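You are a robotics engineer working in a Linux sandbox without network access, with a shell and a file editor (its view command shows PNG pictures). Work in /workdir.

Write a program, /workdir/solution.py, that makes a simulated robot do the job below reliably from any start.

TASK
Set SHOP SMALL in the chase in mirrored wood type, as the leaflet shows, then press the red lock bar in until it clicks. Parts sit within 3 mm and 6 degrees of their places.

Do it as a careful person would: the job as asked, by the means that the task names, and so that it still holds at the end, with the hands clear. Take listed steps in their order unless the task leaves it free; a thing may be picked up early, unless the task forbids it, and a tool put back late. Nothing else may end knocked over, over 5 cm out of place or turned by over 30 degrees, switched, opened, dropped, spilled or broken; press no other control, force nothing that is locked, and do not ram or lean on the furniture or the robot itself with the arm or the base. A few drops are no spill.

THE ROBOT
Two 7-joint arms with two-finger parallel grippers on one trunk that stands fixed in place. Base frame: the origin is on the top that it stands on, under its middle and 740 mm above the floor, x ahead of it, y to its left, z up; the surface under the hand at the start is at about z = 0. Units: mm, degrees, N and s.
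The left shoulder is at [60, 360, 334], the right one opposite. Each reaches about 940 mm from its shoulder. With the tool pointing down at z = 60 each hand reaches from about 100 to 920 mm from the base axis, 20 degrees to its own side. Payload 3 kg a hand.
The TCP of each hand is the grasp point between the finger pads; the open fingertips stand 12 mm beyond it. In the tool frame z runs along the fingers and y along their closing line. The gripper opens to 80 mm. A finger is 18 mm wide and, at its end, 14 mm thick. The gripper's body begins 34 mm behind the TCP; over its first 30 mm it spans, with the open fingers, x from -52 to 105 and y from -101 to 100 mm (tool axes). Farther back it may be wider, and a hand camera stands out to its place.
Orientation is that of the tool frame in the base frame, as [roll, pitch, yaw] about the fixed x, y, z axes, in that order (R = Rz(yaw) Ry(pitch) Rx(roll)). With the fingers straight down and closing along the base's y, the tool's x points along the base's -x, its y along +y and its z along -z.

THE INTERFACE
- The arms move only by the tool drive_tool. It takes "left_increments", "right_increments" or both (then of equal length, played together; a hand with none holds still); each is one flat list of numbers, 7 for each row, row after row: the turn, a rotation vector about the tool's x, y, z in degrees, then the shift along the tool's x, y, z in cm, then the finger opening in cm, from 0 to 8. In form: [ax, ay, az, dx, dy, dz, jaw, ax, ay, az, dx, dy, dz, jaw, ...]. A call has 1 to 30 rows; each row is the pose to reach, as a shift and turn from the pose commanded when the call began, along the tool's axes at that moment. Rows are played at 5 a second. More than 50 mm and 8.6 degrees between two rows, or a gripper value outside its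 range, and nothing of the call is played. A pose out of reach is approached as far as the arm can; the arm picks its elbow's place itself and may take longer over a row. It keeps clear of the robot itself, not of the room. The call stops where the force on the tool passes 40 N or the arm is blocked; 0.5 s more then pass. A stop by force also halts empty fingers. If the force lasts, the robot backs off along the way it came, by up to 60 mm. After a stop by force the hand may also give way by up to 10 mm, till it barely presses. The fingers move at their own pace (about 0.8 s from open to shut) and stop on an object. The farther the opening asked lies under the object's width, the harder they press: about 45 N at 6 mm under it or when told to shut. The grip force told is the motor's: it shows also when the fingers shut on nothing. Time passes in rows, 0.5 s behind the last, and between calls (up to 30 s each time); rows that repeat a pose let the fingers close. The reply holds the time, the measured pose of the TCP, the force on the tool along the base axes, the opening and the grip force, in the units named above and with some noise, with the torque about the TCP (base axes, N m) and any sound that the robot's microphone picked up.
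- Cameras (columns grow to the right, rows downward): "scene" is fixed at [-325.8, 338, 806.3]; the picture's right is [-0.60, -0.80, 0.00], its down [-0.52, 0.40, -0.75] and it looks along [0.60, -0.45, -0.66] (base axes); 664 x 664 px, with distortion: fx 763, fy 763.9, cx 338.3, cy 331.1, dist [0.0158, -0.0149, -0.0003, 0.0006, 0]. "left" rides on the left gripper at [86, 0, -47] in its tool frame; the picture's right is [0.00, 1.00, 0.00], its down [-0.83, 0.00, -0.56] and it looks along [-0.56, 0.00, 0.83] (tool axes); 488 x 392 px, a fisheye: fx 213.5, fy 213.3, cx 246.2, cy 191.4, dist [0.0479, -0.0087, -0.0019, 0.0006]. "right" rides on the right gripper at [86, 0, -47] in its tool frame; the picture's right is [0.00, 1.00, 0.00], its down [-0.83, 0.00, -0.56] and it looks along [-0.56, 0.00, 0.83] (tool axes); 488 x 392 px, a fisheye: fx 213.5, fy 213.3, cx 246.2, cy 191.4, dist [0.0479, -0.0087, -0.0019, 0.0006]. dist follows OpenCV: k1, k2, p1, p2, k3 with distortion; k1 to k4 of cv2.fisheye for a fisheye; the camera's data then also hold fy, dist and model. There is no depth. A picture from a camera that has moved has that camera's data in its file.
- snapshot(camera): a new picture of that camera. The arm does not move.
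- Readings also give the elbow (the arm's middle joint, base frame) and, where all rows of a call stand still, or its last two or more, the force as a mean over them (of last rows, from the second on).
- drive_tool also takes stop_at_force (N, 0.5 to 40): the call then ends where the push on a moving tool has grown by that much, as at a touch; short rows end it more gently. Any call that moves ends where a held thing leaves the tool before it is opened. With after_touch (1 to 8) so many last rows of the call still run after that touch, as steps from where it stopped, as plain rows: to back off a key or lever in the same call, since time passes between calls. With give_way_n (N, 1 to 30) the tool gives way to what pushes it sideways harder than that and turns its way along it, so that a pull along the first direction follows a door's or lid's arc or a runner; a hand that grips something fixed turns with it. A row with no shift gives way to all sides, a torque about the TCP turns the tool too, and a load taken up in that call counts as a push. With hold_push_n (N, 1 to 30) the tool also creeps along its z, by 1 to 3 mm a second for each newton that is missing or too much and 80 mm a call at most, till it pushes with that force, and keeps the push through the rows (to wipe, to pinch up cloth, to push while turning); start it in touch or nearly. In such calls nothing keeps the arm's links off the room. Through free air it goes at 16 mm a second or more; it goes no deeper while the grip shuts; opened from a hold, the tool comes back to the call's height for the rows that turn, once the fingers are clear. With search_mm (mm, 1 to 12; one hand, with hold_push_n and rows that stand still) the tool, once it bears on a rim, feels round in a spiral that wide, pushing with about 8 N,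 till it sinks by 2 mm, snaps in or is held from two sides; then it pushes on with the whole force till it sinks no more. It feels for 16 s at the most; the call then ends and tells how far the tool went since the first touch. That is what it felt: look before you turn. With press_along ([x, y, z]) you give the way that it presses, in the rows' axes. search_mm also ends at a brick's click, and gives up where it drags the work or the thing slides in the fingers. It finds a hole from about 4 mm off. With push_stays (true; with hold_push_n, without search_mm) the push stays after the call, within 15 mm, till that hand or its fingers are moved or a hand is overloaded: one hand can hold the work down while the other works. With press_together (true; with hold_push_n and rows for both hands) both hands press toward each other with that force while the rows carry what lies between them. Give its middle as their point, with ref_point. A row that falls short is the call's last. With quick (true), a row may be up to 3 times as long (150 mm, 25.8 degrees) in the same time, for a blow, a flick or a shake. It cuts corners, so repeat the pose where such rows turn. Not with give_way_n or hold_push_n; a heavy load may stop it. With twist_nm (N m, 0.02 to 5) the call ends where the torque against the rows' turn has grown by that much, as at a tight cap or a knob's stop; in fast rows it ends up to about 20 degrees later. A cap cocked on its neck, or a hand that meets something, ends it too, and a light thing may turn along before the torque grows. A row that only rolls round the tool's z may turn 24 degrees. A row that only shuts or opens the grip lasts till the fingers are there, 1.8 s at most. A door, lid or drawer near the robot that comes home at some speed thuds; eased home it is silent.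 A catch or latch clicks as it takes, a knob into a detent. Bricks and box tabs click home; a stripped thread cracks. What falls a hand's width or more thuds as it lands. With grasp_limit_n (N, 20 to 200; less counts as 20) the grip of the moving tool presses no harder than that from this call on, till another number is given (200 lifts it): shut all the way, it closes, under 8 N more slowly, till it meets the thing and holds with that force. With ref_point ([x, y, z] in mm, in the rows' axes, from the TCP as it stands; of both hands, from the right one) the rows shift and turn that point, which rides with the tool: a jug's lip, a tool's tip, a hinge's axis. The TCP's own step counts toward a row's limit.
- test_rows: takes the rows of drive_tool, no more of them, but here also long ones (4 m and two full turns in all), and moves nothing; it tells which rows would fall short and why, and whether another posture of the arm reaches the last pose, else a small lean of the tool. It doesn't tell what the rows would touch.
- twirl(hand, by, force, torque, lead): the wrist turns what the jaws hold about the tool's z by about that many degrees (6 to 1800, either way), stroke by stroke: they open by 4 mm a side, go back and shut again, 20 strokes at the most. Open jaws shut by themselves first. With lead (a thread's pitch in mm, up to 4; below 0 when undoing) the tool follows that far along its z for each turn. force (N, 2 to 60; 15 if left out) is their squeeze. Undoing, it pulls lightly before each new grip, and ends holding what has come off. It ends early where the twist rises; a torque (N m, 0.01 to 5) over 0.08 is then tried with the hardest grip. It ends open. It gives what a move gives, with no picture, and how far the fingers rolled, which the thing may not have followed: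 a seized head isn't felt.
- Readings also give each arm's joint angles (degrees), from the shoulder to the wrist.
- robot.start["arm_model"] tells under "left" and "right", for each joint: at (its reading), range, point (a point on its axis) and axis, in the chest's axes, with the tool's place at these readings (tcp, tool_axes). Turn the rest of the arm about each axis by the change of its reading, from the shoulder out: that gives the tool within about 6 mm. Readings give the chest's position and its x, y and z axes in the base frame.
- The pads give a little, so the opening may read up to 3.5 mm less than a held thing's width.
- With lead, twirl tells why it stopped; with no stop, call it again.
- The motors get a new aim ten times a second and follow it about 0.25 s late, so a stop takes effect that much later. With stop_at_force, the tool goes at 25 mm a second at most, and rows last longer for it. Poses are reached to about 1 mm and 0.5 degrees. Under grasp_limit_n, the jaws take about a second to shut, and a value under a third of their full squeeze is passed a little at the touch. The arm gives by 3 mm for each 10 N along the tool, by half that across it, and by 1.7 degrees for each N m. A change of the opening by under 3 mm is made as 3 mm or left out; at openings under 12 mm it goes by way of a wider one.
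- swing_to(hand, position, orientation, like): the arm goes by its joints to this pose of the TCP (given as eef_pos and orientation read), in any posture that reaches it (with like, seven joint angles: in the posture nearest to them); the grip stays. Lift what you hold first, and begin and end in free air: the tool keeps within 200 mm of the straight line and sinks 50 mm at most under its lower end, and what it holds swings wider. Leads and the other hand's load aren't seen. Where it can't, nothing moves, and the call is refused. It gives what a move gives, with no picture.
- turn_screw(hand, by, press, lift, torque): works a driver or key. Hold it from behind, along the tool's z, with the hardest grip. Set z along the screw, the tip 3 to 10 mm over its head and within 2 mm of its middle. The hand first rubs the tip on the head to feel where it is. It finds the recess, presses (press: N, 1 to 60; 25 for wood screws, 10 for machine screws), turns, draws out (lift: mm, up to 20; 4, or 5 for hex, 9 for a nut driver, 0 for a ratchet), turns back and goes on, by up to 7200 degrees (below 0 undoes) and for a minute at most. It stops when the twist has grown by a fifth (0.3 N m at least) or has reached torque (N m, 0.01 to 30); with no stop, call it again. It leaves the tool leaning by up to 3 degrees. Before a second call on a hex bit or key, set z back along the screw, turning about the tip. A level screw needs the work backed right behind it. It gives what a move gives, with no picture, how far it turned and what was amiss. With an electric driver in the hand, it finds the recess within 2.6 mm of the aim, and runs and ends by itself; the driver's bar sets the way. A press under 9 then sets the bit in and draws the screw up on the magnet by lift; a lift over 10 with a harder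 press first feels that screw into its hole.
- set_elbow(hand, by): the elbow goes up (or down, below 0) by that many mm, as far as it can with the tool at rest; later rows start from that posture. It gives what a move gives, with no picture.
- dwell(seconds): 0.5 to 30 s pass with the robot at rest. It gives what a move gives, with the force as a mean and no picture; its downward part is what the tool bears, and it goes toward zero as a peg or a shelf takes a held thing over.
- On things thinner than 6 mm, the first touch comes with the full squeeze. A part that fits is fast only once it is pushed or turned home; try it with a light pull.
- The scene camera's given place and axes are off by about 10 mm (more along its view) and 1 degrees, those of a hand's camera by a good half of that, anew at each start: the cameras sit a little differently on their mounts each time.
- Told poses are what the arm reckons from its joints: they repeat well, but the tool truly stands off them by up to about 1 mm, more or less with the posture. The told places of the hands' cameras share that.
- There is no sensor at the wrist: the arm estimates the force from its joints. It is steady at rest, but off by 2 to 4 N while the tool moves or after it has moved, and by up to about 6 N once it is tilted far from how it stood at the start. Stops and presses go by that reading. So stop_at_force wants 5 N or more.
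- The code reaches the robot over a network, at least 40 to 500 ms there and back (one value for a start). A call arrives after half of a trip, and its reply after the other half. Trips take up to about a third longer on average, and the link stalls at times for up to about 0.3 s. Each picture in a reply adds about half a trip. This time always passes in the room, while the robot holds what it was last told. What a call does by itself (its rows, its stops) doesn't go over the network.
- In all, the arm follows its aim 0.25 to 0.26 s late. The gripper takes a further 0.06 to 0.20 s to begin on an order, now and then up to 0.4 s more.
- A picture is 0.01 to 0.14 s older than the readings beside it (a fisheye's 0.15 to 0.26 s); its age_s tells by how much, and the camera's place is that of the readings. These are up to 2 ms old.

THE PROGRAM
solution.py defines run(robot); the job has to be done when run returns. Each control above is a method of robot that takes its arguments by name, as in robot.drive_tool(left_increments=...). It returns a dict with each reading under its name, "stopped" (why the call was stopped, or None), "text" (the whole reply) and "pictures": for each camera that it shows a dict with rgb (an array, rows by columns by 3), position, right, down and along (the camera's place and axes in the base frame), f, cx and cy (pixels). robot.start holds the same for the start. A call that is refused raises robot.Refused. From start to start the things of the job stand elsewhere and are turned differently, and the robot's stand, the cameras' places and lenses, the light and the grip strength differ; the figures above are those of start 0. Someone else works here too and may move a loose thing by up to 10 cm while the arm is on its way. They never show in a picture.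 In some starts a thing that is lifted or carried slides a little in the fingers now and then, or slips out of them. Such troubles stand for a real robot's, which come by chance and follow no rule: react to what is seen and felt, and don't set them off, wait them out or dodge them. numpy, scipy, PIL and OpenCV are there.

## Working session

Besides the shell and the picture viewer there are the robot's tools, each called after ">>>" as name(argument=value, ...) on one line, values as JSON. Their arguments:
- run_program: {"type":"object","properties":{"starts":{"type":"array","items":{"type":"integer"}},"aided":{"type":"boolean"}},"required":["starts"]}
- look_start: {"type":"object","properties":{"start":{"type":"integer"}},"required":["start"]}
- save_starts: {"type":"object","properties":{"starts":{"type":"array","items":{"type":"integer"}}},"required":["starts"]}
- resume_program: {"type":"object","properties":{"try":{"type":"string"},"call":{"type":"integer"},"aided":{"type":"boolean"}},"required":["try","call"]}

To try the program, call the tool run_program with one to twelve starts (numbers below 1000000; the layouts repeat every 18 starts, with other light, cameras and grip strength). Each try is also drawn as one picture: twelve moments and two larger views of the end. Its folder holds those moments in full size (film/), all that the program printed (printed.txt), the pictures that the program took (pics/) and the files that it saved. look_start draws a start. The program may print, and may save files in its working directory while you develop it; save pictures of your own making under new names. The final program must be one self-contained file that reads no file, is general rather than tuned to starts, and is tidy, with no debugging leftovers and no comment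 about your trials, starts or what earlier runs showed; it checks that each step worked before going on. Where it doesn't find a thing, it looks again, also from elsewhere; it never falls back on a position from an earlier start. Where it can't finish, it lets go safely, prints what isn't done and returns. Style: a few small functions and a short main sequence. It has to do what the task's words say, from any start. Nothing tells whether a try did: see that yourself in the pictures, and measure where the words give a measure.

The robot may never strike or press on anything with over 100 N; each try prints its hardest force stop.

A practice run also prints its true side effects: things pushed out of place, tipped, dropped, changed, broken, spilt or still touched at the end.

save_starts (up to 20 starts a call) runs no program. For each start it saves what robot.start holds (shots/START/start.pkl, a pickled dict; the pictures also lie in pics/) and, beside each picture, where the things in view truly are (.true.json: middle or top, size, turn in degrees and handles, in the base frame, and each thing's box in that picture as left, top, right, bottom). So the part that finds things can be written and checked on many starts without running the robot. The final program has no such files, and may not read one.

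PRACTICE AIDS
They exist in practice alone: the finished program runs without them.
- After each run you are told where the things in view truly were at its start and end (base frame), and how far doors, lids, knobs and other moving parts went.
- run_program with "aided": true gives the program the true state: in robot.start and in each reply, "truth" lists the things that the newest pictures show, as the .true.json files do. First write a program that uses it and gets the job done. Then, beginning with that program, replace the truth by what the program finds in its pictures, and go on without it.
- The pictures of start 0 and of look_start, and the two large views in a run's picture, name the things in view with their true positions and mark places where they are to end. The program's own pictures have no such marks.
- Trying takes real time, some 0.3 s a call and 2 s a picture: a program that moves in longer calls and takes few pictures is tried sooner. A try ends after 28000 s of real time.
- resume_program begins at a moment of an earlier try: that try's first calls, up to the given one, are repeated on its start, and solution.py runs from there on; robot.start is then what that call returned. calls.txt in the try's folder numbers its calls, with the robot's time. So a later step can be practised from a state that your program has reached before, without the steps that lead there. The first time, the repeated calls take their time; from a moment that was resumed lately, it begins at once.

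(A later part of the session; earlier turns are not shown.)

```bash
cd /workdir/dev; cat p5_main.py; cat dbg.py x_job.py mk.sh sum.sh mock.sh
```

```text
# ------------------------------------------------------------------ handling

def line_up(bench, name, goal, sets):
    """Hover over a part until a fresh picture bears out the plan for it; return the part and the move."""
    move = None
    for looks in range(12):
        part = bench.find(name)
        if looks < 3 or not hovers(move, part):
            move = sets and plan_setting(bench, part, goal) or plan_laying(bench, part, goal) or plan_laying(bench, part, goal, 20)
        if looks and hovers(move, part):
            return part, move
        if move is None:
            bench.loose.remove(part)
            bench.search(name, part.middle)
            continue
        try:
            bench.travel(move.arm, move.start)
        except Setback as setback:
            print('NO TRAVEL', setback)  # DEBUG
            bench.failed += [(move.arm, move.grip.tool(part.pose))] * 2
        bench.notice(bench.snap(move.arm, 80))
    raise Setback(f'there is no way to grip the {name}')


def hovers(move, part):
    return move and near(move.arm.tool, raised(move.grip.tool(part.pose)))


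def holds(move):
    return -4 < move.arm.width - move.grip.width < (7 if move.grip.twist else 2.5)


def check_hold(part, move):
    if not holds(move):
        raise Setback(f'the {part.name} slipped out')


def take(bench, part, move):
    arm, tool = move.arm, move.grip.tool(part.pose)
    bench.loose.remove(part)
    arm.drive([pose(*30 * unit((0, 0, 1) - tool[2, 1] * tool[:3, 1])) @ tool], move.grip.opening, rest=2)
    if not arm.drive([tool], step=2.5, stop_at_force=8)['stopped']:
        arm.drive(jaw=0, rest=5)
    if not holds(move):
        release(arm, move.grip.opening)
        raise Setback(f"the {part.name} wasn't gripped")
    arm.drive([raised(tool)], step=12)
    check_hold(part, move)


def carry(bench, part, move, joints):
    bench.travel(move.arm, joints, carried(inv(move.grip.pose), part.kind.skin))


def in_hand(part, view, held):
    """How a part sits in the hand that took a view, starting from how it should."""
    model = Part(part.name, view.tool @ held).edges(view)
    if part.kind.colour == 'black':
        body = part.kind.body(WOOD)
        model = np.vstack([model[model[:, 9] < 0], body[body[:, 2] < 19]])
    fits = [fit(model, [view], raised(view.tool @ held, -slid), (2.5, 0.7, 2.5, 0.3, 0.5, 1), (8, 5, 3, 2, 2), pivot=view.tool)
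            for slid in (0, 5)]
    T, support = fits[int(fits[1][1] > fits[0][1] + 0.08)]
    print('held', part.name, offset(inv(view.tool) @ T @ inv(held)), '%.2f' % support)  # DEBUG
    return inv(view.tool) @ T


def release(arm, width):
    arm.drive(jaw=width, rest=4)
    arm.drive([raised(arm.tool)], step=12)


def lay(bench, part, move, held):
    """Put a held part down on the bench."""
    move.arm.drive([raised(move.goal, -0.5) @ inv(held)], step=2.5, stop_at_force=8)
    check_hold(part, move)
    release(move.arm, move.grip.width + SPARE)
    bench.laid.append(part.name)
    laid = Part(part.name, Part(part.name, move.goal).flat, 400)
    if laid.tumbled:
        bench.search(laid.name, laid.middle)
    else:
        bench.loose.append(laid)


def locate_chase(bench, view, blinds=()):
    """The chase's pose as the arm that took the view has to reckon with it."""
    blinds = [*blinds, *[b for part in bench.set for b in part.boxes(1.5)]]
    T, support = fit(CHASE_EDGES, [view], bench.chase, (2, 2, 1, 0.3, 0.3, 0.5), blinds=blinds)
    return T if support > 0.5 else bench.chase


def seat(bench, part, move, view, held, slot):
    """Lower a held part into the chase with room to spare, feel it home and let go of it."""
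    arm = move.arm
    place = locate_chase(bench, view, placed(arm.tool @ held, part.kind.boxes, 2)) @ slot
    flip = inv(bench.chase @ slot) @ move.goal

    def go(x, y, z, turn=0, step=2.5, **touch):
        reply = arm.drive([place @ pose(x, y, z, rz=turn) @ flip @ inv(held)], step=step, **touch)
        check_hold(part, move)
        if touch: print('   ', np.array([x, y, z]), '->', (inv(place) @ arm.tool @ held)[:3, 3], reply[arm.side + '_contact_force'])  # DEBUG
        return (inv(place) @ arm.tool @ held)[:3, 3]

    def sink(x, y, z, turn=0, short_by=4, ease=0):
        height = go(x, y, z, turn, stop_at_force=8)[2]
        if height > max(z, 0) + short_by:
            go(x - ease, y, height + 1, turn)    # off its neighbour, so as not to lift that too
            raise Setback(f'the {part.name} met something on its way in')
        return height

    if part.name == 'bar':
        go(0, 0, 26)
        sink(0, 0, -2, short_by=7)
    elif part.name == 'strip':
        go(0, 0, 16, 20, step=6)
        go(0, 0, max(2, sink(0, 0, 2, 20)))
        sink(0, 0, -2)
    else:
        y = -2 if slot[1, 3] > 0 else 0
        z = 13 if slot[0, 3] - part.kind.size[0] / 2 < 6 - HALF_WIDTH else 3    # over the rim for a row's last
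        go(-6, y, 28)
        sink(-6, y, z)
        x = go(3, y, z, step=0.7, stop_at_force=6)[0]
        if x < -1.5:
            x = go(3, y, z, step=0.7, stop_at_force=10)[0]
        z = sink(x, y, -2, ease=2)
        if y:
            go(x, 0.7, z + 0.3)
    release(arm, move.grip.width + 4)
    bench.set.append(Part(part.name, bench.chase @ slot @ flip))


def let_go(arm):
    """Put down whatever a hand holds, and lift it clear."""
    with suppress(Setback):
        if arm.jaw == 0 and arm.width > 5:
            arm.drive([raised(arm.tool, 12 - arm.tool[2, 3])], step=2.5, stop_at_force=7)
            arm.drive(jaw=min(80, arm.width + 4), rest=4)
        if arm.tool[2, 3] < 100:
            arm.drive([raised(arm.tool, 100 - arm.tool[2, 3])], step=12)


def recover(bench, part, move):
    """After a setback: put the part back if it is still held, and see where it lies. Returns the views."""
    arm = move.arm
    bench.failed.append((arm, move.grip.tool(part.pose)))
    with suppress(Setback):
        arm.drive(rest=4)
        if arm.jaw == 0 and arm.width > 5:
            arm.drive([raised(arm.tool)], step=12)
            carry(bench, part, move, move.start)
    let_go(arm)
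    return bench.search(part.name, arm.tool[:3, 3])[1]


def shift(bench, part, move, slot):
    """Carry a part into its slot or on to the bench; return the views that show the outcome."""
    try:
        take(bench, part, move)
        carry(bench, part, move, move.end)
        view = bench.snap(move.arm)
        check_hold(part, move)
        held = in_hand(part, view, inv(move.grip.pose))
        if move.sets:
            seat(bench, part, move, view, held, slot)
            return [bench.snap(move.arm, 80)]
        lay(bench, part, move, held)
        return []
    except Setback as setback:
        print('SETBACK', setback, bench.robot.n)  # DEBUG
        return recover(bench, part, move)


# ------------------------------------------------------------------ in the chase

def astray(bench, part, views, mm=3):
    """Whether most of the views that show a set part's place fail to show it there, within mm and 6 degrees."""
    verdicts = []
    for view in views:
        if norm(view.camera[:3, 3] - part.middle) < 270:
            chase = locate_chase(bench, view)
            meant = Part(part.name, chase @ inv(bench.chase) @ part.pose)
            others = [b for other in bench.set if other is not part for b in other.boxes()] + placed(chase, CHASE_WALLS)
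            if len(find_edges(view, meant.edges(view), meant.pose, 2, others)[0]) >= 20:
                seen = refit(meant, view, others, (2, 2, 0.1, 0.3, 0.3, 3))
                verdicts.append(seen.support > (0.3 if part.name == 'strip' else 0.4) and near(seen.pose, meant.pose, mm, 6))
                if not verdicts[-1] or part is bench.set[-1]: print('set', part.name, offset(inv(meant.pose) @ seen.pose)[[0, 1, 5]], '%.2f' % seen.support, verdicts[-1])  # DEBUG
    return 2 * sum(verdicts) < len(verdicts)


def review(bench, views, first):
    """Check the set parts from this number on. One that is well out of place is loose again, as are those after it."""
    for i, part in list(enumerate(bench.set))[first:]:
        if astray(bench, part, views):
            del bench.set[i]
            found, views = bench.search(part.name, part.middle)
            close = found and distance(carried(found.pose, part.kind.skin), part.boxes()).max() < 5 and not rest_of(found.pose)
            if not close and astray(bench, part, views):
                bench.loose += bench.set[i:]
                del bench.set[i:]
                return
            bench.loose = [other for other in bench.loose if norm(other.middle - part.middle) > 25]
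            bench.set.insert(i, part)


def fill(bench, slots):
    """Set parts in their slots, in order, until all are seen to be there. Strays in the chase are cleared away first."""
    first, opening = len(bench.set), [box((-HALF_WIDTH, -HALF_DEPTH, 0), (HALF_WIDTH, HALF_DEPTH, 99), bench.chase)]
    for _ in range(2 * len(slots) + 16):
        name, slot = slots[len(bench.set) - first]
        strays = [part.name for part in bench.loose if distance(carried(part.pose, part.kind.skin), opening).min() < 0]
        clear = strays in ([], [name])
        part, move = line_up(bench, name if clear else strays[-1], bench.chase @ slot, clear)
        review(bench, shift(bench, part, move, slot), first)
        if len(bench.set) == first + len(slots):
            return
    raise Setback(f"the {name} won't go in")


def hand_over_chase(bench, spot, opening):
    """Hover with the handier arm over a tool pose in the chase; return the arm, that pose and the chase."""
    options = [(arm, T, *arm.postures((bench.chase @ T)[None], bench.tall(arm), 45))
               for arm in bench.arms for T in (spot, spot @ pose(rz=180))]
    for arm, T, joints, cost in sorted(options, key=lambda o: o[3][0] + o[0].parked + abs(o[2] - o[0].joints).max() / 200):
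        if np.isfinite(cost[0]):
            with suppress(Setback):
                bench.travel(arm, joints[0])
                return arm, T, locate_chase(bench, bench.snap(arm, opening))
    raise Setback('no hand can get to the chase')


def push_up(bench, parts, gap, places, opening, tip):
    """Push parts across a gap, away from the lock bar's side, with the fingertips at a height."""
    edge = min(carried(inv(bench.chase) @ part.pose, part.kind.skin)[:, 1].min() for part in parts)
    homes = [pose(*bench.chase[:3, 1] * gap) @ part.pose for part in parts]
    for tolerance in (2.5, 3, 5):
        arm, tool, chase = hand_over_chase(bench, hand_at(0, edge - 9, tip + 12, 90), opening)
        for x in places:
            above, behind, home, back = (chase @ pose(x, y, z) @ tool
                                         for y, z in ((-4, 25), (-4, 0), (gap + 1.3, 0), (gap - 3, 0)))
            arm.drive([above])
            if not arm.drive([behind], step=2.5, stop_at_force=8)['stopped']:
                reply = arm.drive([home], step=2, rest=1)
                print('  pushed', offset(inv(home) @ arm.tool), reply[arm.side + '_contact_force'])  # DEBUG
                arm.drive([back], step=8)
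            arm.drive([raised(arm.tool, 25)], step=8)
        arm.drive([raised(chase @ tool, 45)])
        for part, home in zip(parts, homes):
            part.pose = home
        view = bench.snap(arm, 80)
        if not any(astray(bench, part, [view], tolerance) for part in parts):
            return
    raise Setback(f"the {parts[0].name} and its row won't go home")


def press_bar(bench):
    """Press on the lock bar's handle, a millimetre at a time, until it clicks; return a view of the chase."""
    for _ in range(3):
        arm, tool, chase = hand_over_chase(bench, hand_at(0, BAR_Y, BED + 36 + 12, 90), 0)
        arm.drive([raised(chase @ tool, 10)], step=12)
        for _ in range(25):
            if arm.drive([raised(arm.tool, -1)], step=0.6)['stopped'] or bench.clicked:
                break
        print('pressed', _, (arm.tool - chase @ tool)[2, 3], bench.robot.last[arm.side + '_contact_force'], bench.clicked)  # DEBUG
        arm.drive([raised(chase @ tool, 60)])
        if bench.clicked:
            return bench.snap(arm, 80)
    raise Setback("the lock bar won't click")


# ------------------------------------------------------------------ the job

FAR_Y, STRIP_Y, NEAR_Y, BAR_Y = 36.6, 10.6, -15.4, -47.0
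STRIP_GAP, ROW_GAP = 30, 18.2    # how far short of their places these are let go, as a finger has to fit in behind


def row(names, y):
    """Names and slots, from the chase's right wall leftward."""
    ends = HALF_WIDTH - np.cumsum([0] + [KINDS[name].size[0] for name in names])
    return [(name, pose((right + left) / 2, y, BED)) for name, right, left in zip(names, ends, ends[1:])]


def job(bench):
    bench.survey()
    print(len(bench.loose), '; '.join(show(p) for p in bench.loose))  # DEBUG
    fill(bench, row([*'SHOP', 'block'], FAR_Y) + [('strip', pose(0, STRIP_Y - STRIP_GAP, BED))])
    push_up(bench, bench.set[-1:], STRIP_GAP, [0], 80, BED + 3)
    fill(bench, row('SMALL', NEAR_Y - ROW_GAP))
    push_up(bench, bench.set[-5:], ROW_GAP, [39, -45, -9], 12, RIM + 1.5)
    fill(bench, [('bar', pose(0, BAR_Y, BED))])
    view = press_bar(bench)
    amiss = [part.name for part in bench.set if part.name != 'strip' and astray(bench, part, [view])]    # the rows hide it
    if amiss:
        raise Setback(f"the bar is locked, but not seen in their places are: {', '.join(amiss)}")


def run(robot):
    bench = Bench(robot)
    try:
        job(bench)
    except (Setback, robot.Refused) as trouble:
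        print(f"Not done: {trouble}. In the chase: {' '.join(part.name for part in bench.set) or 'nothing'}.")
    for arm in bench.arms:
        let_go(arm)

# ---- debugging wrapper
import pickle, time, traceback, builtins
np.set_printoptions(suppress=True, precision=1, linewidth=170)
LOG, CALLS = [], []
_dbg = open('dbg.txt', 'w')
say = builtins.print
def print(*a):
    say(*a, file=_dbg, flush=True)
class Spy:
    def __init__(self, robot):
        self._r = robot; self.start = robot.start; self.Refused = robot.Refused; self.n = 0; self.last = robot.start
    def __getattr__(self, k):
        f = getattr(self._r, k)
        def g(**kw):
            self.n += 1
            try: r = f(**kw)
            except self.Refused as x:
                self.n -= 1
                print('   #%d REFUSED' % self.n, k, x); raise
            if k == 'snapshot':
                self.truth = r.get('truth'); return r
            self.last = r
            CALLS.append((self.n, k, kw, {a: b for a, b in r.items() if a not in ('text', 'truth', 'pictures')}))
            stopped = r.get('stopped') or ''
            if (stopped and 'as was asked' not in stopped) or r.get('heard'): print('   #%d t=%.0f' % (self.n, r['t']), k, stopped[:90], r.get('heard'))
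            return r
        return g
_View = View.__init__
def _vinit(self, picture, arm, blinds):
    _View(self, picture, arm, blinds)
    LOG.append(dict(picture=picture, side=arm.side, tool=arm.tool, width=arm.width, blinds=blinds, mount=arm.mount, n=arm.robot.n, truth=arm.robot.truth))
    self.index = len(LOG) - 1
View.__init__ = _vinit
def show(p): return '%s(%.1f,%.1f,%.1f y%.1f r%.0f s%.2f)' % (p.name, *p.middle, heading(p.pose), p.doubt, p.support)
_take = take
def take(bench, part, move):
    print('#%d take' % bench.robot.n, show(part), move.arm.side, '%.1f' % move.cost, 'lean %.0f' % np.degrees(np.arccos(-(part.pose @ move.grip.pose)[2, 2].clip(-1, 1))), move.grip.twist, move.grip.shift, 'SET' if move.sets else 'LAY %d>%d %s' % (rest_of(part.pose), rest_of(move.goal), move.goal[:3, 3]), 'w%d' % move.grip.width)
    return _take(bench, part, move)
_search = Bench.search
def search(self, name, place):
    first = len(LOG); known = [(p.name, p.pose) for p in self.loose + self.set]
    part, views = _search(self, name, place)
    true = [(t['centre'], t['yaw'], t['tilt']) for v in LOG[first:first + 1] for t in v['truth'] or [] if (t['name'][-1].upper() == name or t['name'].endswith(' ' + name)) and norm(np.subtract(t['centre'][:2], place[:2])) < 200]
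    print('#%d search' % self.robot.n, name, place, len(views), 'views from', first, part and show(part) + ' rest %d' % rest_of(part.pose), 'true', true)
    SEARCHES.append(dict(name=name, spot=place, views=list(range(first, len(LOG))), known=known))
    return part, views
Bench.search = search
SEARCHES = []
def run(robot):
    robot = Spy(robot)
    bench = Bench(robot)
    try:
        job(bench); say('DONE')
    except Exception as e:
        print(traceback.format_exc()); say('FAILED', repr(e))
    for arm in bench.arms: let_go(arm)
    say('cpu %.0f' % time.process_time(), 'searches', len(SEARCHES))
    pickle.dump(SEARCHES, open('drops.pkl', 'wb'))
    pickle.dump(dict(log=LOG, calls=CALLS, chase=bench.chase, leaflet=bench.leaflet, mounts={a.side: a.mount for a in bench.arms}, start={k: v for k, v in robot.start.items() if k != 'pictures'}), open('log.pkl', 'wb'))
#!/bin/bash
cd /workdir/dev; cat "$@" > ../solution.py; python -m py_compile ../solution.py && echo built
#!/bin/bash
# notable lines of a batch of tries
cd /workdir/runs; for d in $1_*; do echo "== $d"; grep "search\|SETBACK\|False$\|NO TRAVEL\|LAY [1245]\|LAY [0-5]>[1245]\|Error\|Setback\|passed 40\|blocked" $d/dbg.txt | sed 's/: stopped (.* hand): the held thing left the tool; the commanded pose is now the measured one/ DROP/; s/views from/v/' | cut -c1-170; done
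#!/bin/bash
cd /workdir/dev; export OMP_NUM_THREADS=1 OPENBLAS_NUM_THREADS=1
a=("$@"); [ ${#a[@]} = 0 ] && a=($(seq 0 17)); h=$(( (${#a[@]}+1)/2 ))
python t_mock.py "${a[@]:0:$h}" > /tmp/m1 2>&1 &
: > /tmp/m2; [ ${#a[@]} -gt 1 ] && python t_mock.py "${a[@]:$h}" > /tmp/m2 2>&1; wait; cat /tmp/m1 /tmp/m2
```

```bash
cd /workdir/dev; cat p2_vision.py
```

```text
# ------------------------------------------------------------------ seeing

class View:
    """A hand camera's picture, scaled so that the bench's colour is (1, 1, 1)."""

    def __init__(self, picture, arm, blinds):
        rgb = picture['rgb'].astype(np.float32)
        pixels = rgb[:int(0.7 * len(rgb))].reshape(-1, 3)
        red, green, blue = pixels.T
        wood = (red > 50) & (blue < 0.72 * red) & (green > 0.62 * red) & (green < 0.95 * red)
        self.image = rgb / np.median(pixels[wood] if wood.any() else pixels + 1, axis=0)
        axes = np.column_stack([picture['right'], picture['down'], picture['along']])
        self.told = frame(picture['position'], Rotation.from_matrix(axes))
        self.lens, self.arm, self.tool = picture, arm, arm.tool
        self.blinds = placed(arm.tool, fingers(arm.width) + PALM[:1], 1.5) + blinds

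    @property
    def camera(self):
        return self.told @ self.arm.mount

    def project(self, points, nudge=np.eye(4)):
        camera, lens = self.camera @ nudge, self.lens
        p = (points - camera[:3, 3]) @ camera[:3, :3]
        radius = norm(p[..., :2], axis=-1, keepdims=True) + 1e-9
        angle = np.arctan2(radius, p[..., 2:])
        bent = angle * np.polyval([*lens['dist'][3::-1], 1], np.minimum(angle, 1.3) ** 2)
        return p[..., :2] / radius * bent * (lens['f'], lens['fy']) + (lens['cx'], lens['cy'])

    def shows(self, points, blinds=()):
        size = np.array(self.image.shape[1::-1])
        off_centre = self.project(points) - size / 2
        inside = (abs(off_centre) < size / 2 - 4).all(-1) & (norm(off_centre, axis=-1) < size[0] / 2 - 10)
        inside[inside] = ~hidden(self.camera[:3, 3], points[inside], [*self.blinds, *blinds])
        return inside

    def colours(self, pixels):
        return cv2.remap(self.image, pixels.astype(np.float32), None, cv2.INTER_CUBIC)


def find_edges(view, model, T, span, blinds):
    """Match the model's silhouette with the picture, searching span pixels to each side.

    Returns the model points in view, the pixels found (NaN where none) and the outward directions.
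    """
    points = carried(T, model[:, :3])
    one, other = model[:, 3:6] @ T[:3, :3].T, model[:, 6:9] @ T[:3, :3].T
    to_eye = unit(view.camera[:3, 3] - points)
    facing = np.array([(one * to_eye).sum(1), (other * to_eye).sum(1)])
    use = (facing.max(0) > 0.1) & (facing.min(0) < 0) & view.shows(points, blinds)
    if not use.any():
        return np.zeros((0, 3)), np.zeros((0, 2)), np.zeros((0, 2))
    points, one, other, model = points[use], one[use], other[use], model[use]
    pixels = view.project(points)
    out = unit(view.project(points + np.cross(one, other)) - pixels)[:, ::-1] * (1, -1)
    out *= np.sign(((view.project(points + one + other) - pixels) * out).sum(1))[:, None]
    steps = np.arange(-span - 1, span + 1.1, 0.5)
    profile = (view.colours(pixels[:, None] + out[:, None] * steps[:, None]) * model[:, None, 9:]).sum(2)
    fall, steps = profile[:, :-4] - profile[:, 4:], steps[2:-2]
    best = (fall * (1 - 0.4 * (steps / span) ** 2)).argmax(1).clip(1, len(steps) - 2)
    before, peak, after = (fall[np.arange(len(fall)), best + i] for i in (-1, 0, 1))
    shift = steps[best] + 0.25 * (before - after) / np.minimum(before - 2 * peak + after, -1e-6)
    shift[(peak < 0.04) | (abs(shift - steps[best]) > 0.75)] = np.nan
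    return model[:, :3], pixels + out * shift[:, None], out


def fit(model, views, T, leeway, spans=(5, 3, 2, 2), blinds=(), pivot=None):
    """Refine a pose by its outline; return it and the share of the outline that the pictures bear out.

    leeway tells how far it may plausibly be off along and about the axes of pivot (its own if none).
    """
    pivot = T if pivot is None else pivot
    models = [model(view) if callable(model) else model for view in views]
    prior, change = np.diag(1 / np.square(leeway)), np.zeros(6)

    def posed(x):
        return pivot @ pose(*x) @ inv(pivot) @ T

    def misfit(x):
        return np.concatenate([((view.project(carried(posed(x), points)) - pixels) * out).sum(1)
                               for view, (points, pixels, out) in zip(views, matches)])

    for span in spans:
        matches = [find_edges(view, m, posed(change), span, blinds) for view, m in zip(views, models)]
        error = misfit(change)
        found = np.isfinite(error)
        if found.sum() < 10:
            return T, 0.0
        slope = np.column_stack([(misfit(change + 0.01 * e) - error)[found] / 0.01 for e in np.eye(6)])
        step = np.zeros(6)
        for _ in range(6):
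            weighted = slope.T / (1 + ((error[found] + slope @ step) / (0.2 * span)) ** 2) / (0.4 * span) ** 2
            step = -np.linalg.solve(weighted @ slope + prior, weighted @ error[found] + prior @ change)
        change += step
    return posed(change), np.mean(abs(np.nan_to_num(misfit(change), nan=99)) < 0.4 * spans[-1])


def best_fit(fits):
    return max(fits, key=lambda f: f[1], default=(None, 0))


def ramp(value, low, high):
    return np.clip((value - low) / (high - low), 0, 1)


def shades(view, points):
    """How much a grid of points looks like each of the things, from 0 to 1."""
    red, green, blue = np.moveaxis(view.colours(view.project(points)), -1, 0)
    redness = (red - 1.2 * green + 0.2 * blue) / (abs(red + green) + 0.1)
    reddish = ramp(redness, 0.05, 0.15)
    neutral = ramp(blue - 0.85 * red + norm(points - view.camera[:3, 3], axis=-1) / 1500, 0.1, 0.18)  # hue blurs with range
    return {'black': np.maximum(ramp(red, 0.65, 0.25) * neutral, ramp(red, 0.25, 0.15)) * (1 - reddish),
            'brown': ramp(redness, 0.03, 0.1), 'red': reddish, 'bright red': ramp(redness, 0.3, 0.38),
            'white': ramp(np.minimum(blue, 2.5 * red), 1.1, 1.4),
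            'bench': (abs(redness) < 0.07) & (abs(blue - green) < 0.25 * green) & (green > 0.4)}


class Plan:
    """A view as it lies on a level plane, seen from above."""

    def __init__(self, view, height, scale, reach, blinds=()):
        self.eye, self.scale = view.camera[:3, 3], scale
        steps = np.arange(-reach, reach, scale)
        x, y = np.meshgrid(self.eye[0] + steps, self.eye[1] + steps)
        self.points = np.dstack([x, y, np.full(x.shape, height)])
        coarse = view.shows(self.eye + (self.points[::3, ::3] - self.eye) / (1 - height / self.eye[2]), blinds)
        self.seen = np.kron(coarse, np.ones((3, 3), bool))[:len(x), :len(x)]
        self.shades = {name: shade * self.seen for name, shade in shades(view, self.points).items()}

    def blobs(self, colour, least, most, on_bench=0.0, level=0.5):
        """The patches of a colour whose area is in a range and that are wholly in view, as masks."""
        count, labels, stats, _ = cv2.connectedComponentsWithStats(np.uint8(self.shades[colour] > level))
        for i in range(1, count):
            if least < stats[i, cv2.CC_STAT_AREA] * self.scale ** 2 < most:
                mask = cv2.dilate(np.uint8(labels == i), np.ones((5, 5))) > 0
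                around = cv2.dilate(np.uint8(mask), np.ones((13, 13))) > mask
                if self.seen[mask].mean() > 0.97 and self.shades['bench'][around].mean() >= on_bench:
                    yield mask

    def match(self, colour, mask, points, turns):
        """Of several poses of a cloud, the one that looks most like a blob: the likeness and its pose there."""
        spots, weights = self.points[mask], self.shades[colour][mask]
        middle = weights @ spots / weights.sum()
        slant = (self.eye - middle)[:2] / (self.eye - middle)[2]
        turned = carried(turns, points)
        flat = turned[..., :2] - (turned[..., 2:] - middle[2]) * slant
        centres = flat.mean(1)
        cells = np.rint((flat - centres[:, None] + (middle - spots[0])[:2]) / self.scale).astype(int)
        own = np.rint((spots - spots[0])[:, :2] / self.scale).astype(int)
        low = min(cells.min(), own.min())
        sheets = np.zeros((len(turns), *[max(cells.max(), own.max()) - low + 1] * 2), bool)
        sheets[np.arange(len(turns))[:, None], cells[..., 0] - low, cells[..., 1] - low] = True
        likeness = sheets[:, own[:, 0] - low, own[:, 1] - low] @ weights / np.sqrt(sheets.sum((1, 2))) / norm(weights)
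        best = likeness.argmax()
        return likeness[best], pose(*(middle[:2] - centres[best])) @ turns[best]


def headings(step, whole=360):
    return np.array([pose(rz=a) for a in np.arange(0, whole, step)])


def fit_chase(view, T):
    """The chase's pose as a view shows it, from a rough guess, and its support."""
    return best_fit(fit(CHASE_EDGES, [view], T @ pose(x, y), (10, 10, 15, 1, 1, 4), (9, 7, 5, 3, 2, 2))
                    for x in (-13, 0, 13) for y in (-13, 0, 13))


def find_chase(views):
    """The chase's rough pose, from the view that shows it best; None if none does."""
    matches = []
    for view in views:
        plan = Plan(view, RIM, 4.0, 520)
        matches += [(*plan.match('black', mask, CHASE_CLOUD, headings(4, 180)), view)
                    for level in (0.5, 0.65, 0.8, 0.9) for mask in plan.blobs('black', 5000, 16000, 0, level)]
    likeliest = sorted(matches, key=lambda m: -m[0])[:6]
    T, support = best_fit(fit_chase(view, T @ pose(rz=turn)) for likeness, T, view in likeliest for turn in (0, 180)
                          if likeness > 0.5)
    return pose(*T[:2, 3], rz=heading(T)) if support > 0.6 else None


def calibrate(arm, fits, chase):
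    """Work out how an arm's camera sits from the chase's poses as its views show them; return the chase's true pose."""
    points = CHASE_EDGES[::15, :3]
    seen = [(view, view.project(carried(T, points))) for view, T, support in fits
            if support > 0.6 and view.shows(carried(T, points)).mean() > 0.7]

    def misfits(x):
        moved, nudge = carried(chase @ pose(x[0], x[1], rz=x[2]), points), inv(arm.mount) @ pose(*x[3:])
        return np.array([(view.project(moved, nudge) - pixels).ravel() for view, pixels in seen])

    while seen:
        x = least_squares(lambda x: np.r_[x[3:] / (6, 6, 12, 0.7, 0.7, 0.7), misfits(x).ravel()], np.zeros(9), loss='soft_l1').x
        errors = misfits(x).std(axis=1)
        if errors.max() < 1.5:
            arm.mount = pose(*x[3:])
            return chase @ pose(x[0], x[1], rz=x[2])
        del seen[errors.argmax()]
    raise Setback(f"the {arm.side} camera can't be checked against the chase")


def lower_edge(view):
    """Where in a view there is most likely a straight edge as long as the leaflet's, white behind it."""
    plan = Plan(view, 0, 5.0, 700)
    shade = np.float32(2 * plan.shades['white'] - plan.seen)
    x, y = np.meshgrid(*[np.arange(-250, 251, 5.0)] * 2)
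    matches = []
    for turn in headings(3):
        along, back = x * turn[0, 0] + y * turn[1, 0], x * turn[0, 1] + y * turn[1, 1]
        sheet = (abs(along) < 210) & (back > 0) & (back < 15)
        around = (abs(along) < 245) & (back > -20) & (back < 15) & ~sheet
        score = cv2.filter2D(shade, -1, sheet / sheet.sum() - around / around.sum())
        score[(plan.points - plan.eye) @ turn[:3, 1] < 0] = 0
        matches.append((score.max(), pose(*plan.points.reshape(-1, 3)[score.argmax()]) @ turn))
    return max(matches, key=lambda m: m[0])[1]


def fit_leaflet(views, T):
    """The leaflet's pose, from a guess, and by how many points the views bear it out."""
    sheet, support = fit(LEAFLET_EDGES, views, T @ SHEET, (10, 10, 0.1, 0.1, 0.1, 3), (12, 8, 6, 5), pivot=T)
    return sheet @ inv(SHEET), (support - 0.35) * sum(v.shows(carried(sheet, LEAFLET_EDGES[:, :3])).sum() for v in views)


def find_leaflet(views):
    """The leaflet's pose; None if the views don't agree on one."""
    T, points = best_fit(fit_leaflet(views, lower_edge(view)) for view in views)
    return T if points > 15 else None


@dataclass(eq=False)
class Part:
    name: str
    pose: np.ndarray
    doubt: float = 0      # about from how far it was seen, more if aslant or in part; 0 if seen from all sides
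    support: float = 1    # how much of its outline was seen

    @property
    def kind(self):
        return KINDS[self.name]

    @property
    def middle(self):
        return (self.pose @ (0, 0, self.kind.size[2] / 2, 1))[:3]

    @property
    def foot(self):
        return carried(self.pose, self.kind.skin)[:, 2].min()

    @property
    def flat(self):
        """The pose that it has once it lies flat on the bench."""
        rest = RESTS[rest_of(self.pose)]
        return pose(*self.middle[:2], rz=heading(self.pose @ inv(rest))) @ self.kind.resting(rest)

    @property
    def tumbled(self):
        """Whether it is a letter that shows its wood rather than its face."""
        return self.kind.colour == 'black' and rest_of(self.pose) > 0

    @property
    def wood(self):
        """In its own frame, what may hide a tumbled letter's face."""
        return [box(self.kind.skin.min(0), (*self.kind.size[:2] / 2, SHOULDER))] * self.tumbled

    def boxes(self, margin=0):
        return placed(self.pose, self.kind.boxes, margin)

    def edges(self, view):
        """Its edges, but for those that a view shows behind or against the part itself."""
        kind, eye = self.kind, (inv(self.pose) @ view.camera)[:3, 3]
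        if self.tumbled:
            face = kind.edges[~hidden(eye, kind.edges[:, :3], self.wood)]
            return np.vstack([face, top_face(kind.body(PALE), self.pose[2, :3])])
        beside = kind.edges[:, :3] + 1.5 * (kind.edges[:, 3:6] + kind.edges[:, 6:9])
        return kind.edges[~hidden(eye, 2 * beside - eye, kind.boxes if self.name == 'bar' else [])]

    def filling(self, view, blinds):
        """For points of its coloured bulk: how much a view shows that colour there; NaN where it can't."""
        points = carried(self.pose, self.kind.cloud[::len(self.kind.cloud) // 100])
        shown = view.shows(points, [*blinds, *placed(self.pose, self.wood)])
        return np.where(shown, shades(view, points[None])[self.kind.colour][0], np.nan)


def rests(kind):
    """The ways in which a part may lie on the bench, each at all headings."""
    upright = headings(7.5, 180 if kind.either_way else 360)
    return [upright] if kind.colour == 'black' else [upright, headings(7.5) @ kind.resting(pose(rx=90))]


def refit(part, view, blinds, leeway=(5, 5, 0.1, 0.3, 0.3, 8)):
    """A part as a view shows it, starting from where it is thought to be."""
    pivot = pose(*part.middle, rz=heading(part.pose))
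    if part.name == 'bar':
        leeway = np.maximum(leeway, (0, 0, 0, 4, 0, 0))    # it rocks on its side
    T, support = fit(part.edges, [view], part.pose, leeway, blinds=blinds, pivot=pivot)
    T = pose(z=part.foot - Part(part.name, T).foot) @ T
    filling, sight = Part(part.name, T).filling(view, blinds), view.camera[:3, 3] - part.middle
    support *= ramp(np.nansum(filling) / max(1, np.isfinite(filling).sum()), 0.2, 0.45)
    return Part(part.name, T, sight @ sight / sight[2] + 400 * (1 - support) + 1000 * np.isnan(filling).mean(), support)


def find_parts(view, blinds):
    """The loose parts in a view."""
    plan = Plan(view, 20, 1.5, min(520, 1.7 * view.camera[2, 3]), blinds)
    blobs = [('black', mask) for mask in plan.blobs('black', 120, 1300, 0.2)]
    blobs += [('red' if plan.shades['bright red'][mask].mean() > 0.15 else 'brown', mask)
              for mask in plan.blobs('brown', 600, 7000, 0.2)]
    parts = []
    for colour, mask in blobs:
        guesses = [(*plan.match(colour, mask, kind.cloud, turns), name)
                   for name, kind in KINDS.items() if kind.colour == colour for turns in rests(kind)]
        best = max(likeness for likeness, _, _ in guesses)
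        fits = [(likeness, refit(Part(name, T), view, blinds)) for likeness, T, name in guesses
                if likeness > max(0.72, best - 0.07)]
        if fits:
            part = max(fits, key=lambda f: f[0] + 0.3 * f[1].support + 0.03 * f[1].pose[2, 2])[1]
            if part.support > 0.45:
                parts.append(part)
    return parts


GRID = np.arange(-128, 128) * 1.5    # round the place where a lost part is looked for


def guesses_at(name, views, place, taken):
    """Poses near a place, in any rest and on top of anything, in which a part's top face fits the views' edges."""
    kind, (x, y) = KINDS[name], np.meshgrid(place[0] + GRID, place[1] + GRID)

    @cache
    def slopes(colour, height):
        total = 0
        for view in views:
            shade = view.colours(view.project(np.dstack([x, y, np.full(x.shape, height)]))) @ colour
            down_y, down_x = np.gradient(-cv2.GaussianBlur(shade, (0, 0), 1.0))
            total += (down_x + 1j * down_y) / (np.hypot(down_x, down_y) + 0.02)
        return fft2(np.complex64(total))

    for rest in map(kind.resting, RESTS[:5 if kind.colour == 'brown' else 6]):
        face = top_face(kind.body(PALE) if Part(name, rest).tumbled else kind.edges, rest[2, :3])
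        level = np.median(carried(rest, face[:, :3])[:, 2])
        face = face[abs(carried(rest, face[:, :3])[:, 2] - level) < 6]
        heights = 3 * (round(level / 3) + np.arange(11))
        turns, best, which = headings(7.5) @ rest, np.zeros(x.shape), np.zeros((*x.shape, 2), int)
        for i, turn in enumerate(turns):
            column, row = np.rint(carried(turn, face[:, :3])[:, :2].T / 1.5).astype(int)
            kernel = np.zeros(x.shape, np.complex64)
            kernel[row, column] = unit(face[:, 3:6] + face[:, 6:9]) @ turn[:3, :3].T @ (1, 1j, 0)
            kernel = fft2(kernel).conj()
            for height in heights:
                score = ifft2(slopes(tuple(face[0, 9:]), height) * kernel).real
                which[score > best], best = (i, height), np.maximum(best, score)
        found = 0
        while found < kind.size.max() / 14 and best.any():
            at = np.unravel_index(best.argmax(), best.shape)
            (i, height), best[np.hypot(x - x[at], y - y[at]) < 15] = which[at], 0
            guess = Part(name, pose(x[at], y[at], height - level) @ turns[i])
            if distance(guess.middle[None], taken) > 3:
                found += 1
                yield guess
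                yield Part(name, pose(*guess.middle, rz=180) @ pose(*-guess.middle) @ guess.pose)


def settle(part, views, blinds):
    """A part as several views show it, at any height and tilt, and by how many points they bear it out."""
    T, support = fit(part.edges, views, part.pose, (4, 4, 4, 12, 12, 8), (6, 4, 3, 2, 2), blinds, pose(*part.middle))
    part = Part(part.name, T, 0, support)
    edge = [(support - 0.5) * len(find_edges(view, part.edges(view), T, 2, blinds)[0]) for view in views]
    filling = np.nansum([part.filling(view, blinds) - (0.25 if part.tumbled else 0.6) for view in views])
    wood = np.mean([shades(view, carried(T, part.kind.skin * 0.6)[None])['bench'] for view in views])
    plausible = support > 0.6 and sum(edge) - max(edge) > 15 and (part.kind.colour != 'black' or wood > 0.25)
    return part, plausible * (sum(edge) + filling + 8 * min(0, part.foot + 1))


def find_lost(name, views, place, known, blinds):
    """A part that lies near a place in any way, beside the known parts; None if the views bear out none."""
    taken = [b for part in known for b in part.boxes()]
    fits = [settle(guess, views, blinds + taken) for guess in guesses_at(name, views, place, taken)]
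    part, points = best_fit((part, points - 0.1 * norm(part.middle[:2] - place[:2])) for part, points in fits
                            if distance(part.middle[None], taken) > 3)
    return part if points > 35 else None
```

```bash
cd /workdir/dev; cat t_mock.py t_high.py t_rand.py par.sh; cat ../runs/033_start29/dbg.txt | head -120
```

```text
exec(open('/workdir/dev/lib.py').read())
exec(open('/workdir/dev/p5_main.py').read())
import traceback,builtins
RUNS={0:'017_start0',**{s:f'019_start{s}' for s in (1,3,4,5,6)},**{s:f'020_start{s}' for s in (2,7,8,9,10,11,12,13,14,15,16,17)}}
def layout(s):
    b,V,d=load(RUNS[s]); things=[]
    for v in V[:10]:
        for t in v.truth or []:
            if all(norm(np.subtract(t['centre'],u['centre']))>12 for u in things): things.append(t)
    b=Bench(b.robot); b.chase,b.leaflet=d['chase'],d['leaflet']; b.loose=true_parts(things)
    for a in b.arms: a.joints=PARK.copy(); a.tool=a.chain(PARK[None])[0][0]; a.parked=True
    return b
stats={}
def drive(self,poses=(),jaw=None,step=25,rest=0,**o):
    self.jaw=self.jaw if jaw is None else jaw; self.width=self.jaw if self.jaw else getattr(self,'held',0)
    for T in poses:
        j,ok=self.solve(T[None],self.joints[None],40); self.joints=j[0]; self.tool=T
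        if not ok[0]: out.append('!unreached')
    return {'stopped':None,self.side+'_contact_force':[0,0,0]}
def swing(self,j,stride): stats['deg']+=abs(j-self.joints).max(); stats['n']+=1; self.joints=j.copy(); self.tool=self.chain(j[None])[0][0]; self.parked=False
Arm.drive,Arm.swing=drive,swing
_r=Arm.route
def route(self,start,goal,points,tall,low):
    t=time.time()
    try: r=_r(self,start,goal,points,tall,low)
    except Setback:
        builtins.print(self.side,self.joints,self.tool[:3,3],goal,self.chain(goal[None])[0][0,:3,3],self.clearance(np.array([self.joints,goal]),points,tall,low)); raise
    if time.time()-t>2: builtins.print('slow route %.0f'%(time.time()-t),self.joints,*r)
    return r
Arm.route=route
Bench.snap=lambda self,arm,jaw=None:(arm.drive(jaw=jaw),None)[1]
Bench.notice=lambda self,v:None
Bench.survey=lambda self:None
in_hand=lambda part,view,held:held
locate_chase=lambda b,v,bl=():b.chase
astray=lambda *a:False
TRUTH=[]
def search(self,name,place):
    p=TRUTH.pop() if TRUTH else None
    if p: self.loose.append(p); p.doubt=0
    return p,[]
Bench.search=search
_lay=lay
def lay(b,p,m,h):
    q=Part(p.name,Part(p.name,m.goal).flat)
    if q.tumbled: TRUTH.append(q)
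    _lay(b,p,m,h)
_press=press_bar
def press_bar(b):
    b.arms[0].clicked=True; return _press(b)
_take=take
def take(b,p,m):
    m.arm.held=m.grip.width; out.append('%s%s%s%.0f'%(p.name[:2],m.arm.side[0],'' if m.sets else '*%d>%d:'%(rest_of(p.pose),rest_of(m.goal)),m.cost)+('(%d,%d)'%(m.grip.twist,m.grip.shift))*bool(m.grip.twist or m.grip.shift)); _take(b,p,m)
show=lambda p:'%s(%.0f,%.0f y%.0f)'%(p.name,*p.middle[:2],heading(p.pose))
def print(*a):
    if isinstance(a[0],str) and a[0]=='SETBACK': out.append('[%s]'%a[1])
if __name__=='__main__':
  for s in map(int,sys.argv[1:]) if sys.argv[1:] else range(18):
    out=[]; stats.update(deg=0,n=0); b=layout(s); b.robot.n=0; t=time.time(); n=len(b.loose)
    try: job(b)
    except Setback as e: out.append('FAILED '+str(e)+' '+' '.join(show(p)[:18] for p in b.loose if p.name in str(e).split()))
    builtins.print(s,n,' '.join(out),'| %d swings %.0f deg %.0fs'%(stats['n'],stats['deg'],time.time()-t),flush=True)
import pickle,glob,sys,numpy as np
for f in sorted(glob.glob(f'/workdir/runs/{sys.argv[1]}/log.pkl')):
    d=pickle.load(open(f,'rb')); out=[]; cur=[]; jaw={'left':80,'right':80}
    for n,k,kw,r in d['calls']:
        s=kw.get('hand') or ('left' if 'left_increments' in kw else 'right')
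        if k=='drive_tool': jaw[s]=kw[s+'_increments'][-1]
        if k=='swing_to' and jaw[s]==0: cur.append((n,*r[s+'_eef_pos'],r['t']))
        elif cur:
            A=np.array(cur); out.append((int(A[:,3].max()),int(A[0,0]),len(A))); cur=[]
    print(f.split('/')[-2],len(out),'carries; high:',[o for o in out if o[0]>110])
__name__='x'; exec(open('/workdir/dev/t_mock.py').read())
if not os.path.exists('/tmp/layouts.pkl'):
    A=[layout(s) for s in range(18)]
    pickle.dump([(b.robot.start,b.chase,b.leaflet,[(p.name,p.pose) for p in b.loose]) for b in A],open('/tmp/layouts.pkl','wb'))
LAY=pickle.load(open('/tmp/layouts.pkl','rb'))
def random_layout(seed):
    rng=np.random.default_rng(seed); start,chase,leaflet,parts=LAY[seed%18]
    r=FakeRobot(); r.start=start; r.n=0; b=Bench(r); b.chase,b.leaflet=chase,leaflet
    for a in b.arms: a.joints=PARK.copy(); a.tool=a.chain(PARK[None])[0][0]; a.parked=True
    def gap(p,boxes): return distance(carried(p.pose,outline(p.kind.boxes,5)),boxes).min()
    for name,T in parts:
        pool=[(c,Q) for _,c,_,P in LAY for n,Q in P if (KINDS[n].colour=='black')==(KINDS[name].colour=='black')]
        while True:
            c,Q=pool[rng.integers(len(pool))]; xy=(chase@inv(c)@Q if seed%18==11 else Q)[:2,3]+rng.normal(0,30,2)
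            p=Part(name,pose(*xy,rz=rng.uniform(0,360))@KINDS[name].resting(RESTS[rest_of(T)]))
            if gap(p,placed(chase,CHASE_PLATE))>0 and gap(p,placed(leaflet,LEAFLET_BOXES))>23 and gap(p,b.arms[0].base+b.arms[1].base+MAST)>15 and all(gap(p,q.boxes())>17 for q in b.loose) and (inv(leaflet)@p.pose)[1,3]<60: break
        b.loose.append(p)
    return b
if sys.argv[0]=='t_rand.py':
  for s in map(int,sys.argv[1:]):
    out=[]; stats.update(deg=0,n=0); b=random_layout(s); t=time.time(); where=[show(p) for p in b.loose]
    try: job(b); res='ok'
    except Setback as e: res='FAILED '+str(e)+' '+' '.join(w for w in where if w.split('(')[0] in str(e).split())
    builtins.print(s,res,' '.join(o for o in out if '*' in o or '[' in o or '!' in o),'| %.0fs'%(time.time()-t),flush=True)
#!/bin/bash
cd /workdir/dev; export OMP_NUM_THREADS=1 OPENBLAS_NUM_THREADS=1
f=$1; shift; a=("$@"); h=$(( (${#a[@]}+1)/2 ))
python $f "${a[@]:0:$h}" > /tmp/m1 2>&1 &
: > /tmp/m2; [ ${#a[@]} -gt 1 ] && python $f "${a[@]:$h}" > /tmp/m2 2>&1; wait; cat /tmp/m1 /tmp/m2
11 block(428.3,-172.9,9.0 y8.8 r267 s0.89); S(111.2,-207.0,11.5 y53.6 r315 s0.96); L(72.7,679.7,11.5 y-117.6 r1660 s0.48); O(312.3,-35.5,11.5 y132.2 r262 s0.97); bar(307.6,-472.6,9.6 y-124.8 r586 s0.75); M(23.9,-98.3,11.5 y37.0 r1065 s0.87); L(116.5,-73.8,11.5 y142.9 r345 s1.00); S(224.7,-20.2,11.5 y30.3 r328 s0.98); A(131.8,18.4,11.5 y-6.2 r642 s0.81); P(162.5,158.0,11.5 y64.8 r1082 s0.98); strip(245.6,-332.7,9.0 y137.4 r546 s1.00)
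#57 take S(224.4,-21.0,11.5 y29.7 r214 s0.88) left -0.1 lean 0 0 0 LAY 0>0 [ 437.9 -282.9    0. ] w24
held S [ 1.3  0.2  2.7 -0.   0.   0.1] 0.41
#74 take S(111.0,-207.8,11.5 y53.2 r253 s0.85) left 1.0 lean 15 0 0 LAY 0>0 [ 374.1 -346.4    0. ] w42
held S [ 0.9 -0.  -0.1 -0.1 -0.1  0.4] 0.39
#89 take S(438.7,-283.8,11.5 y44.7 r205 s0.90) left -1.7 lean 0 0 0 SET w42
held S [ 0.1 -0.  -0.6 -0.  -0.3  0.1] 0.80
    [-6 -2  3] -> [-5.8 -2.1  3.2] [0.2, -1.4, 2.0]
    [ 3 -2  3] -> [ 0.  -2.1  2.2] [-0.3, -0.4, 1.8]
    [ 0. -2. -2.] -> [-0.2 -2.3  0.7] [-2.4, 0.7, 6.6]
set S [-0.6 -0.1  0.4] 0.87 True
#144 take H(-79.0,-185.9,11.5 y173.4 r134 s1.00) right 3.4 lean 30 0 0 LAY 0>0 [ 416.8 -261.6    0. ] w42
   #155 REFUSED swing_to it found no way there; nothing moved
SETBACK the right hand fell short 156
#185 search H [ -95.1 -184.5  100.1] 3 views from 24 H(-78.8,-185.3,11.5 y-6.9 r300 s1.00) rest 0 true [([-79.0, -186.0, 12.0], 173.0, 0)]
#189 take H(-77.7,-186.3,11.5 y-6.5 r314 s0.90) right 4.4 lean 30 0 0 LAY 0>0 [ 416.8 -261.6    0. ] w42
   #197 REFUSED swing_to it found no way there; nothing moved
SETBACK the right hand fell short 198
#224 search H [ -86.2 -185.4  100.1] 2 views from 28 H(-80.4,-185.6,11.5 y-7.1 r300 s0.98) rest 0 true [([-79.0, -186.0, 12.0], 173.0, 0)]
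#228 take H(-79.1,-185.7,11.5 y173.7 r139 s1.00) right 4.2 lean 45 0 0 LAY 0>0 [ 416.8 -261.6    0. ] w42
held H [ 0.   0.2 -0.6  0.   0.2  0.2] 0.63
#258 take H(417.0,-262.0,11.5 y-0.5 r204 s0.90) left -1.8 lean 0 0 0 SET w42
held H [ 0.5 -0.1 -0.4 -0.1  0.3  0.2] 0.72
    [-6 -2  3] -> [-6.3 -1.8  3.8] [-0.3, -1.2, 1.7]
    [ 3 -2  3] -> [-0.2 -2.3  2.1] [-2.1, -1.5, 1.5]
    [-0.2 -2.  -2. ] -> [-0.2 -1.8  0.9] [0.1, -0.4, 3.2]
set H [ 0.  -0.2 -0.4] 0.82 True
#278 take O(312.0,-35.6,11.5 y132.5 r173 s0.98) left -0.4 lean 0 0 0 LAY 0>0 [ 395.5 -282.8    0. ] w26
held O [-0.1 -0.   1.9 -0.  -0.2  0.2] 0.49
#293 take O(395.2,-282.4,11.5 y89.8 r181 s0.96) left -1.8 lean 0 0 0 SET w42
held O [ 0.2 -0.1  0.1 -0.   0.1  0.4] 0.65
    [-6 -2  3] -> [-5.4 -2.   3.1] [-0.2, -2.1, 1.2]
    [ 3 -2  3] -> [ 0.  -2.9  2.3] [-2.1, 0.2, 1.0]
    [ 0. -2. -2.] -> [ 0.1 -1.7  0.5] [-1.6, -1.0, 3.3]
set O [-0.5  0.2  0.1] 0.78 True
#320 take P(166.1,158.1,11.5 y63.1 r230 s0.82) right 0.0 lean 7 0 0 LAY 0>0 [ 395.5 -282.8    0. ] w22
held P [ 0.7  0.1  1.3  0.1 -0.3 -0.6] 0.44
#342 take P(396.6,-283.1,11.5 y90.1 r203 s0.91) left -1.6 lean 0 0 0 SET w42
held P [ 0.1 -0.1 -0.9 -0.  -0.6  0.3] 0.79
    [-6 -2  3] -> [-5.9 -2.   3. ] [-1.4, -0.2, 2.2]
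    [ 3 -2  3] -> [ 0.  -1.8  2.1] [-1.7, 0.4, 0.5]
    [ 0. -2. -2.] -> [-0.  -2.   0.6] [0.6, -0.6, 0.7]
set P [-0.6 -0.1  0.5] 0.72 True
#364 take block(428.6,-172.6,9.0 y8.6 r177 s0.98) left -0.6 lean 0 0 0 SET w42
held block [-0.   0.2 -0.9 -0.   0.   0.2] 0.72
    [-6 -2 13] -> [-6.1 -1.2 12.6] [-1.2, -1.3, 1.1]
    [ 3 -2 13] -> [ 0.5 -2.5 12.6] [-6.1, 1.5, 1.4]
    [ 0.5 -2.  -2. ] -> [ 0.5 -2.9  1.7] [-5.7, 4.8, 3.7]
set block [ 1.2 -1.2  0.7] 0.62 True
#389 take strip(243.4,-332.2,9.0 y137.4 r132 s0.99) right 5.4 lean 30 0 0 LAY 0>0 [ 479.8 -452.8    0. ] w10
held strip [-0.6  0.2 -0.5  0.  -0.3 -0.5] 1.00
#403 take strip(480.0,-453.0,9.1 y134.9 r191 s0.95) right 5.8 lean 0 0 0 SET w10
held strip [-0.1  0.3  2.2  0.   0.  -0.7] 0.97
    [0 0 2] -> [0.2 0.6 2.2] [-1.4, 1.0, 0.3]
    [ 0  0 -2] -> [-0.  -0.1  0.7] [-0.9, 0.5, 0.3]
set strip [-0.6  0.3 -0.1] 0.80 True
  pushed [-1.8 -0.9 -0.2  0.1 -0.2 -0.2] [-3.8, -4.5, -1.1]
set strip [ 0.1 -0.6 -0. ] 0.83 True
#446 take S(374.5,-347.3,11.5 y90.7 r203 s0.91) left -1.5 lean 0 0 0 SET w42
held S [ 0.  -0.1 -0.4 -0.1 -0.2  0.3] 0.83
    [-6  0  3] -> [-5.7  0.   2.8] [-0.1, -0.6, 1.8]
    [3 0 3] -> [0.4 0.4 2.9] [-0.8, 0.1, 1.6]
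    [ 0.4  0.  -2. ] -> [ 0.1 -0.1  0.7] [-2.5, 2.2, 6.2]
set S [-0.3 -0.4  0.4] 0.83 True
#469 take M(24.0,-95.4,11.6 y35.5 r247 s0.93) left 2.8 lean 23 -15 0 LAY 0>0 [ 352.9 -325.1    0. ] w35
   #480 t=1014 swing_to stopped (left hand): the held thing left the tool; the commanded pose is now the measured  thud
SETBACK the left arm didn't arrive: stopped (left hand): the held thing left the tool; the commanded pose is now the measured one 480
   #481 t=1015 drive_tool  thud
#499 search M [141.5 145.7 349.5] 4 views from 59 None true []
#513 search M [141.5 145.7 349.5] 4 views from 63 None true []
   #607 REFUSED swing_to it found no way there; nothing moved
#610 search M [100 105] 4 views from 86 None true []
#625 search M [310 105] 4 views from 90 None true []
   #627 REFUSED swing_to it found no way there; nothing moved
#628 search M [100 315] 0 views from 94 None true []
   #628 REFUSED swing_to it found no way there; nothing moved
#654 search M [310 315] 4 views from 94 None true []
   #660 REFUSED swing_to it found no way there; nothing moved
   #661 REFUSED swing_to it found no way there; nothing moved
#671 search M [ 100 -105] 4 views from 98 None true []
#685 search M [ 310 -105] 4 views from 102 None true []
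#701 search M [520 105] 4 views from 106 None true []
   #708 REFUSED swing_to it found no way there; nothing moved
   #717 REFUSED swing_to it found no way there; nothing moved
   #723 REFUSED swing_to it found no way there; nothing moved
#726 search M [100 525] 3 views from 110 None true []
#743 search M [520 315] 4 views from 113 None true []
#760 search M [310 525] 4 views from 117 None true []
#791 search M [ 520 -105] 4 views from 121 None true []
   #795 REFUSED swing_to it found no way there; nothing moved
#796 search M [ 100 -315] 0 views from 125 None true []
   #797 REFUSED swing_to it found no way there; nothing moved
   #800 REFUSED swing_to it found no way there; nothing moved
   #801 REFUSED swing_to it found no way there; nothing moved
   #802 REFUSED swing_to it found no way there; nothing moved
   #808 REFUSED swing_to it found no way there; nothing moved
#811 search M [ 310 -315] 4 views from 125 None true []
#826 search M [520 525] 4 views from 129 None true []
#847 search M [ 520 -315] 4 views from 133 None true []
   #850 REFUSED swing_to it found no way there; nothing moved
   #861 REFUSED swing_to it found no way there; nothing moved
   #870 REFUSED swing_to it found no way there; nothing moved
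#871 search M [ 100 -525] 3 views from 137 None true []
#889 search M [ 310 -525] 4 views from 140 None true []
#904 search M [ 520 -525] 4 views from 144 None true []
Traceback (most recent call last):
  File "solution.py", line 1529, in run
    job(bench); say('DONE')
    ~~~^^^^^^^
  File "solution.py", line 1459, in job
    fill(bench, row('SMALL', NEAR_Y - ROW_GAP))
    ~~~~^^^^^^^^^^^^^^^^^^^^^^^^^^^^^^^^^^^^^^^
  File "solution.py", line 1384, in fill
    part, move = line_up(bench, name if clear else strays[-1], bench.chase @ slot, clear)
                 ~~~~~~~^^^^^^^^^^^^^^^^^^^^^^^^^^^^^^^^^^^^^^^^^^^^^^^^^^^^^^^^^^^^^^^^^
  File "solution.py", line 1177, in line_up
    part = bench.find(name)
  File "solution.py", line 993, in find
    raise Setback(f"the {name} can't be found")
<run_path>.Setback: the M can't be found
```

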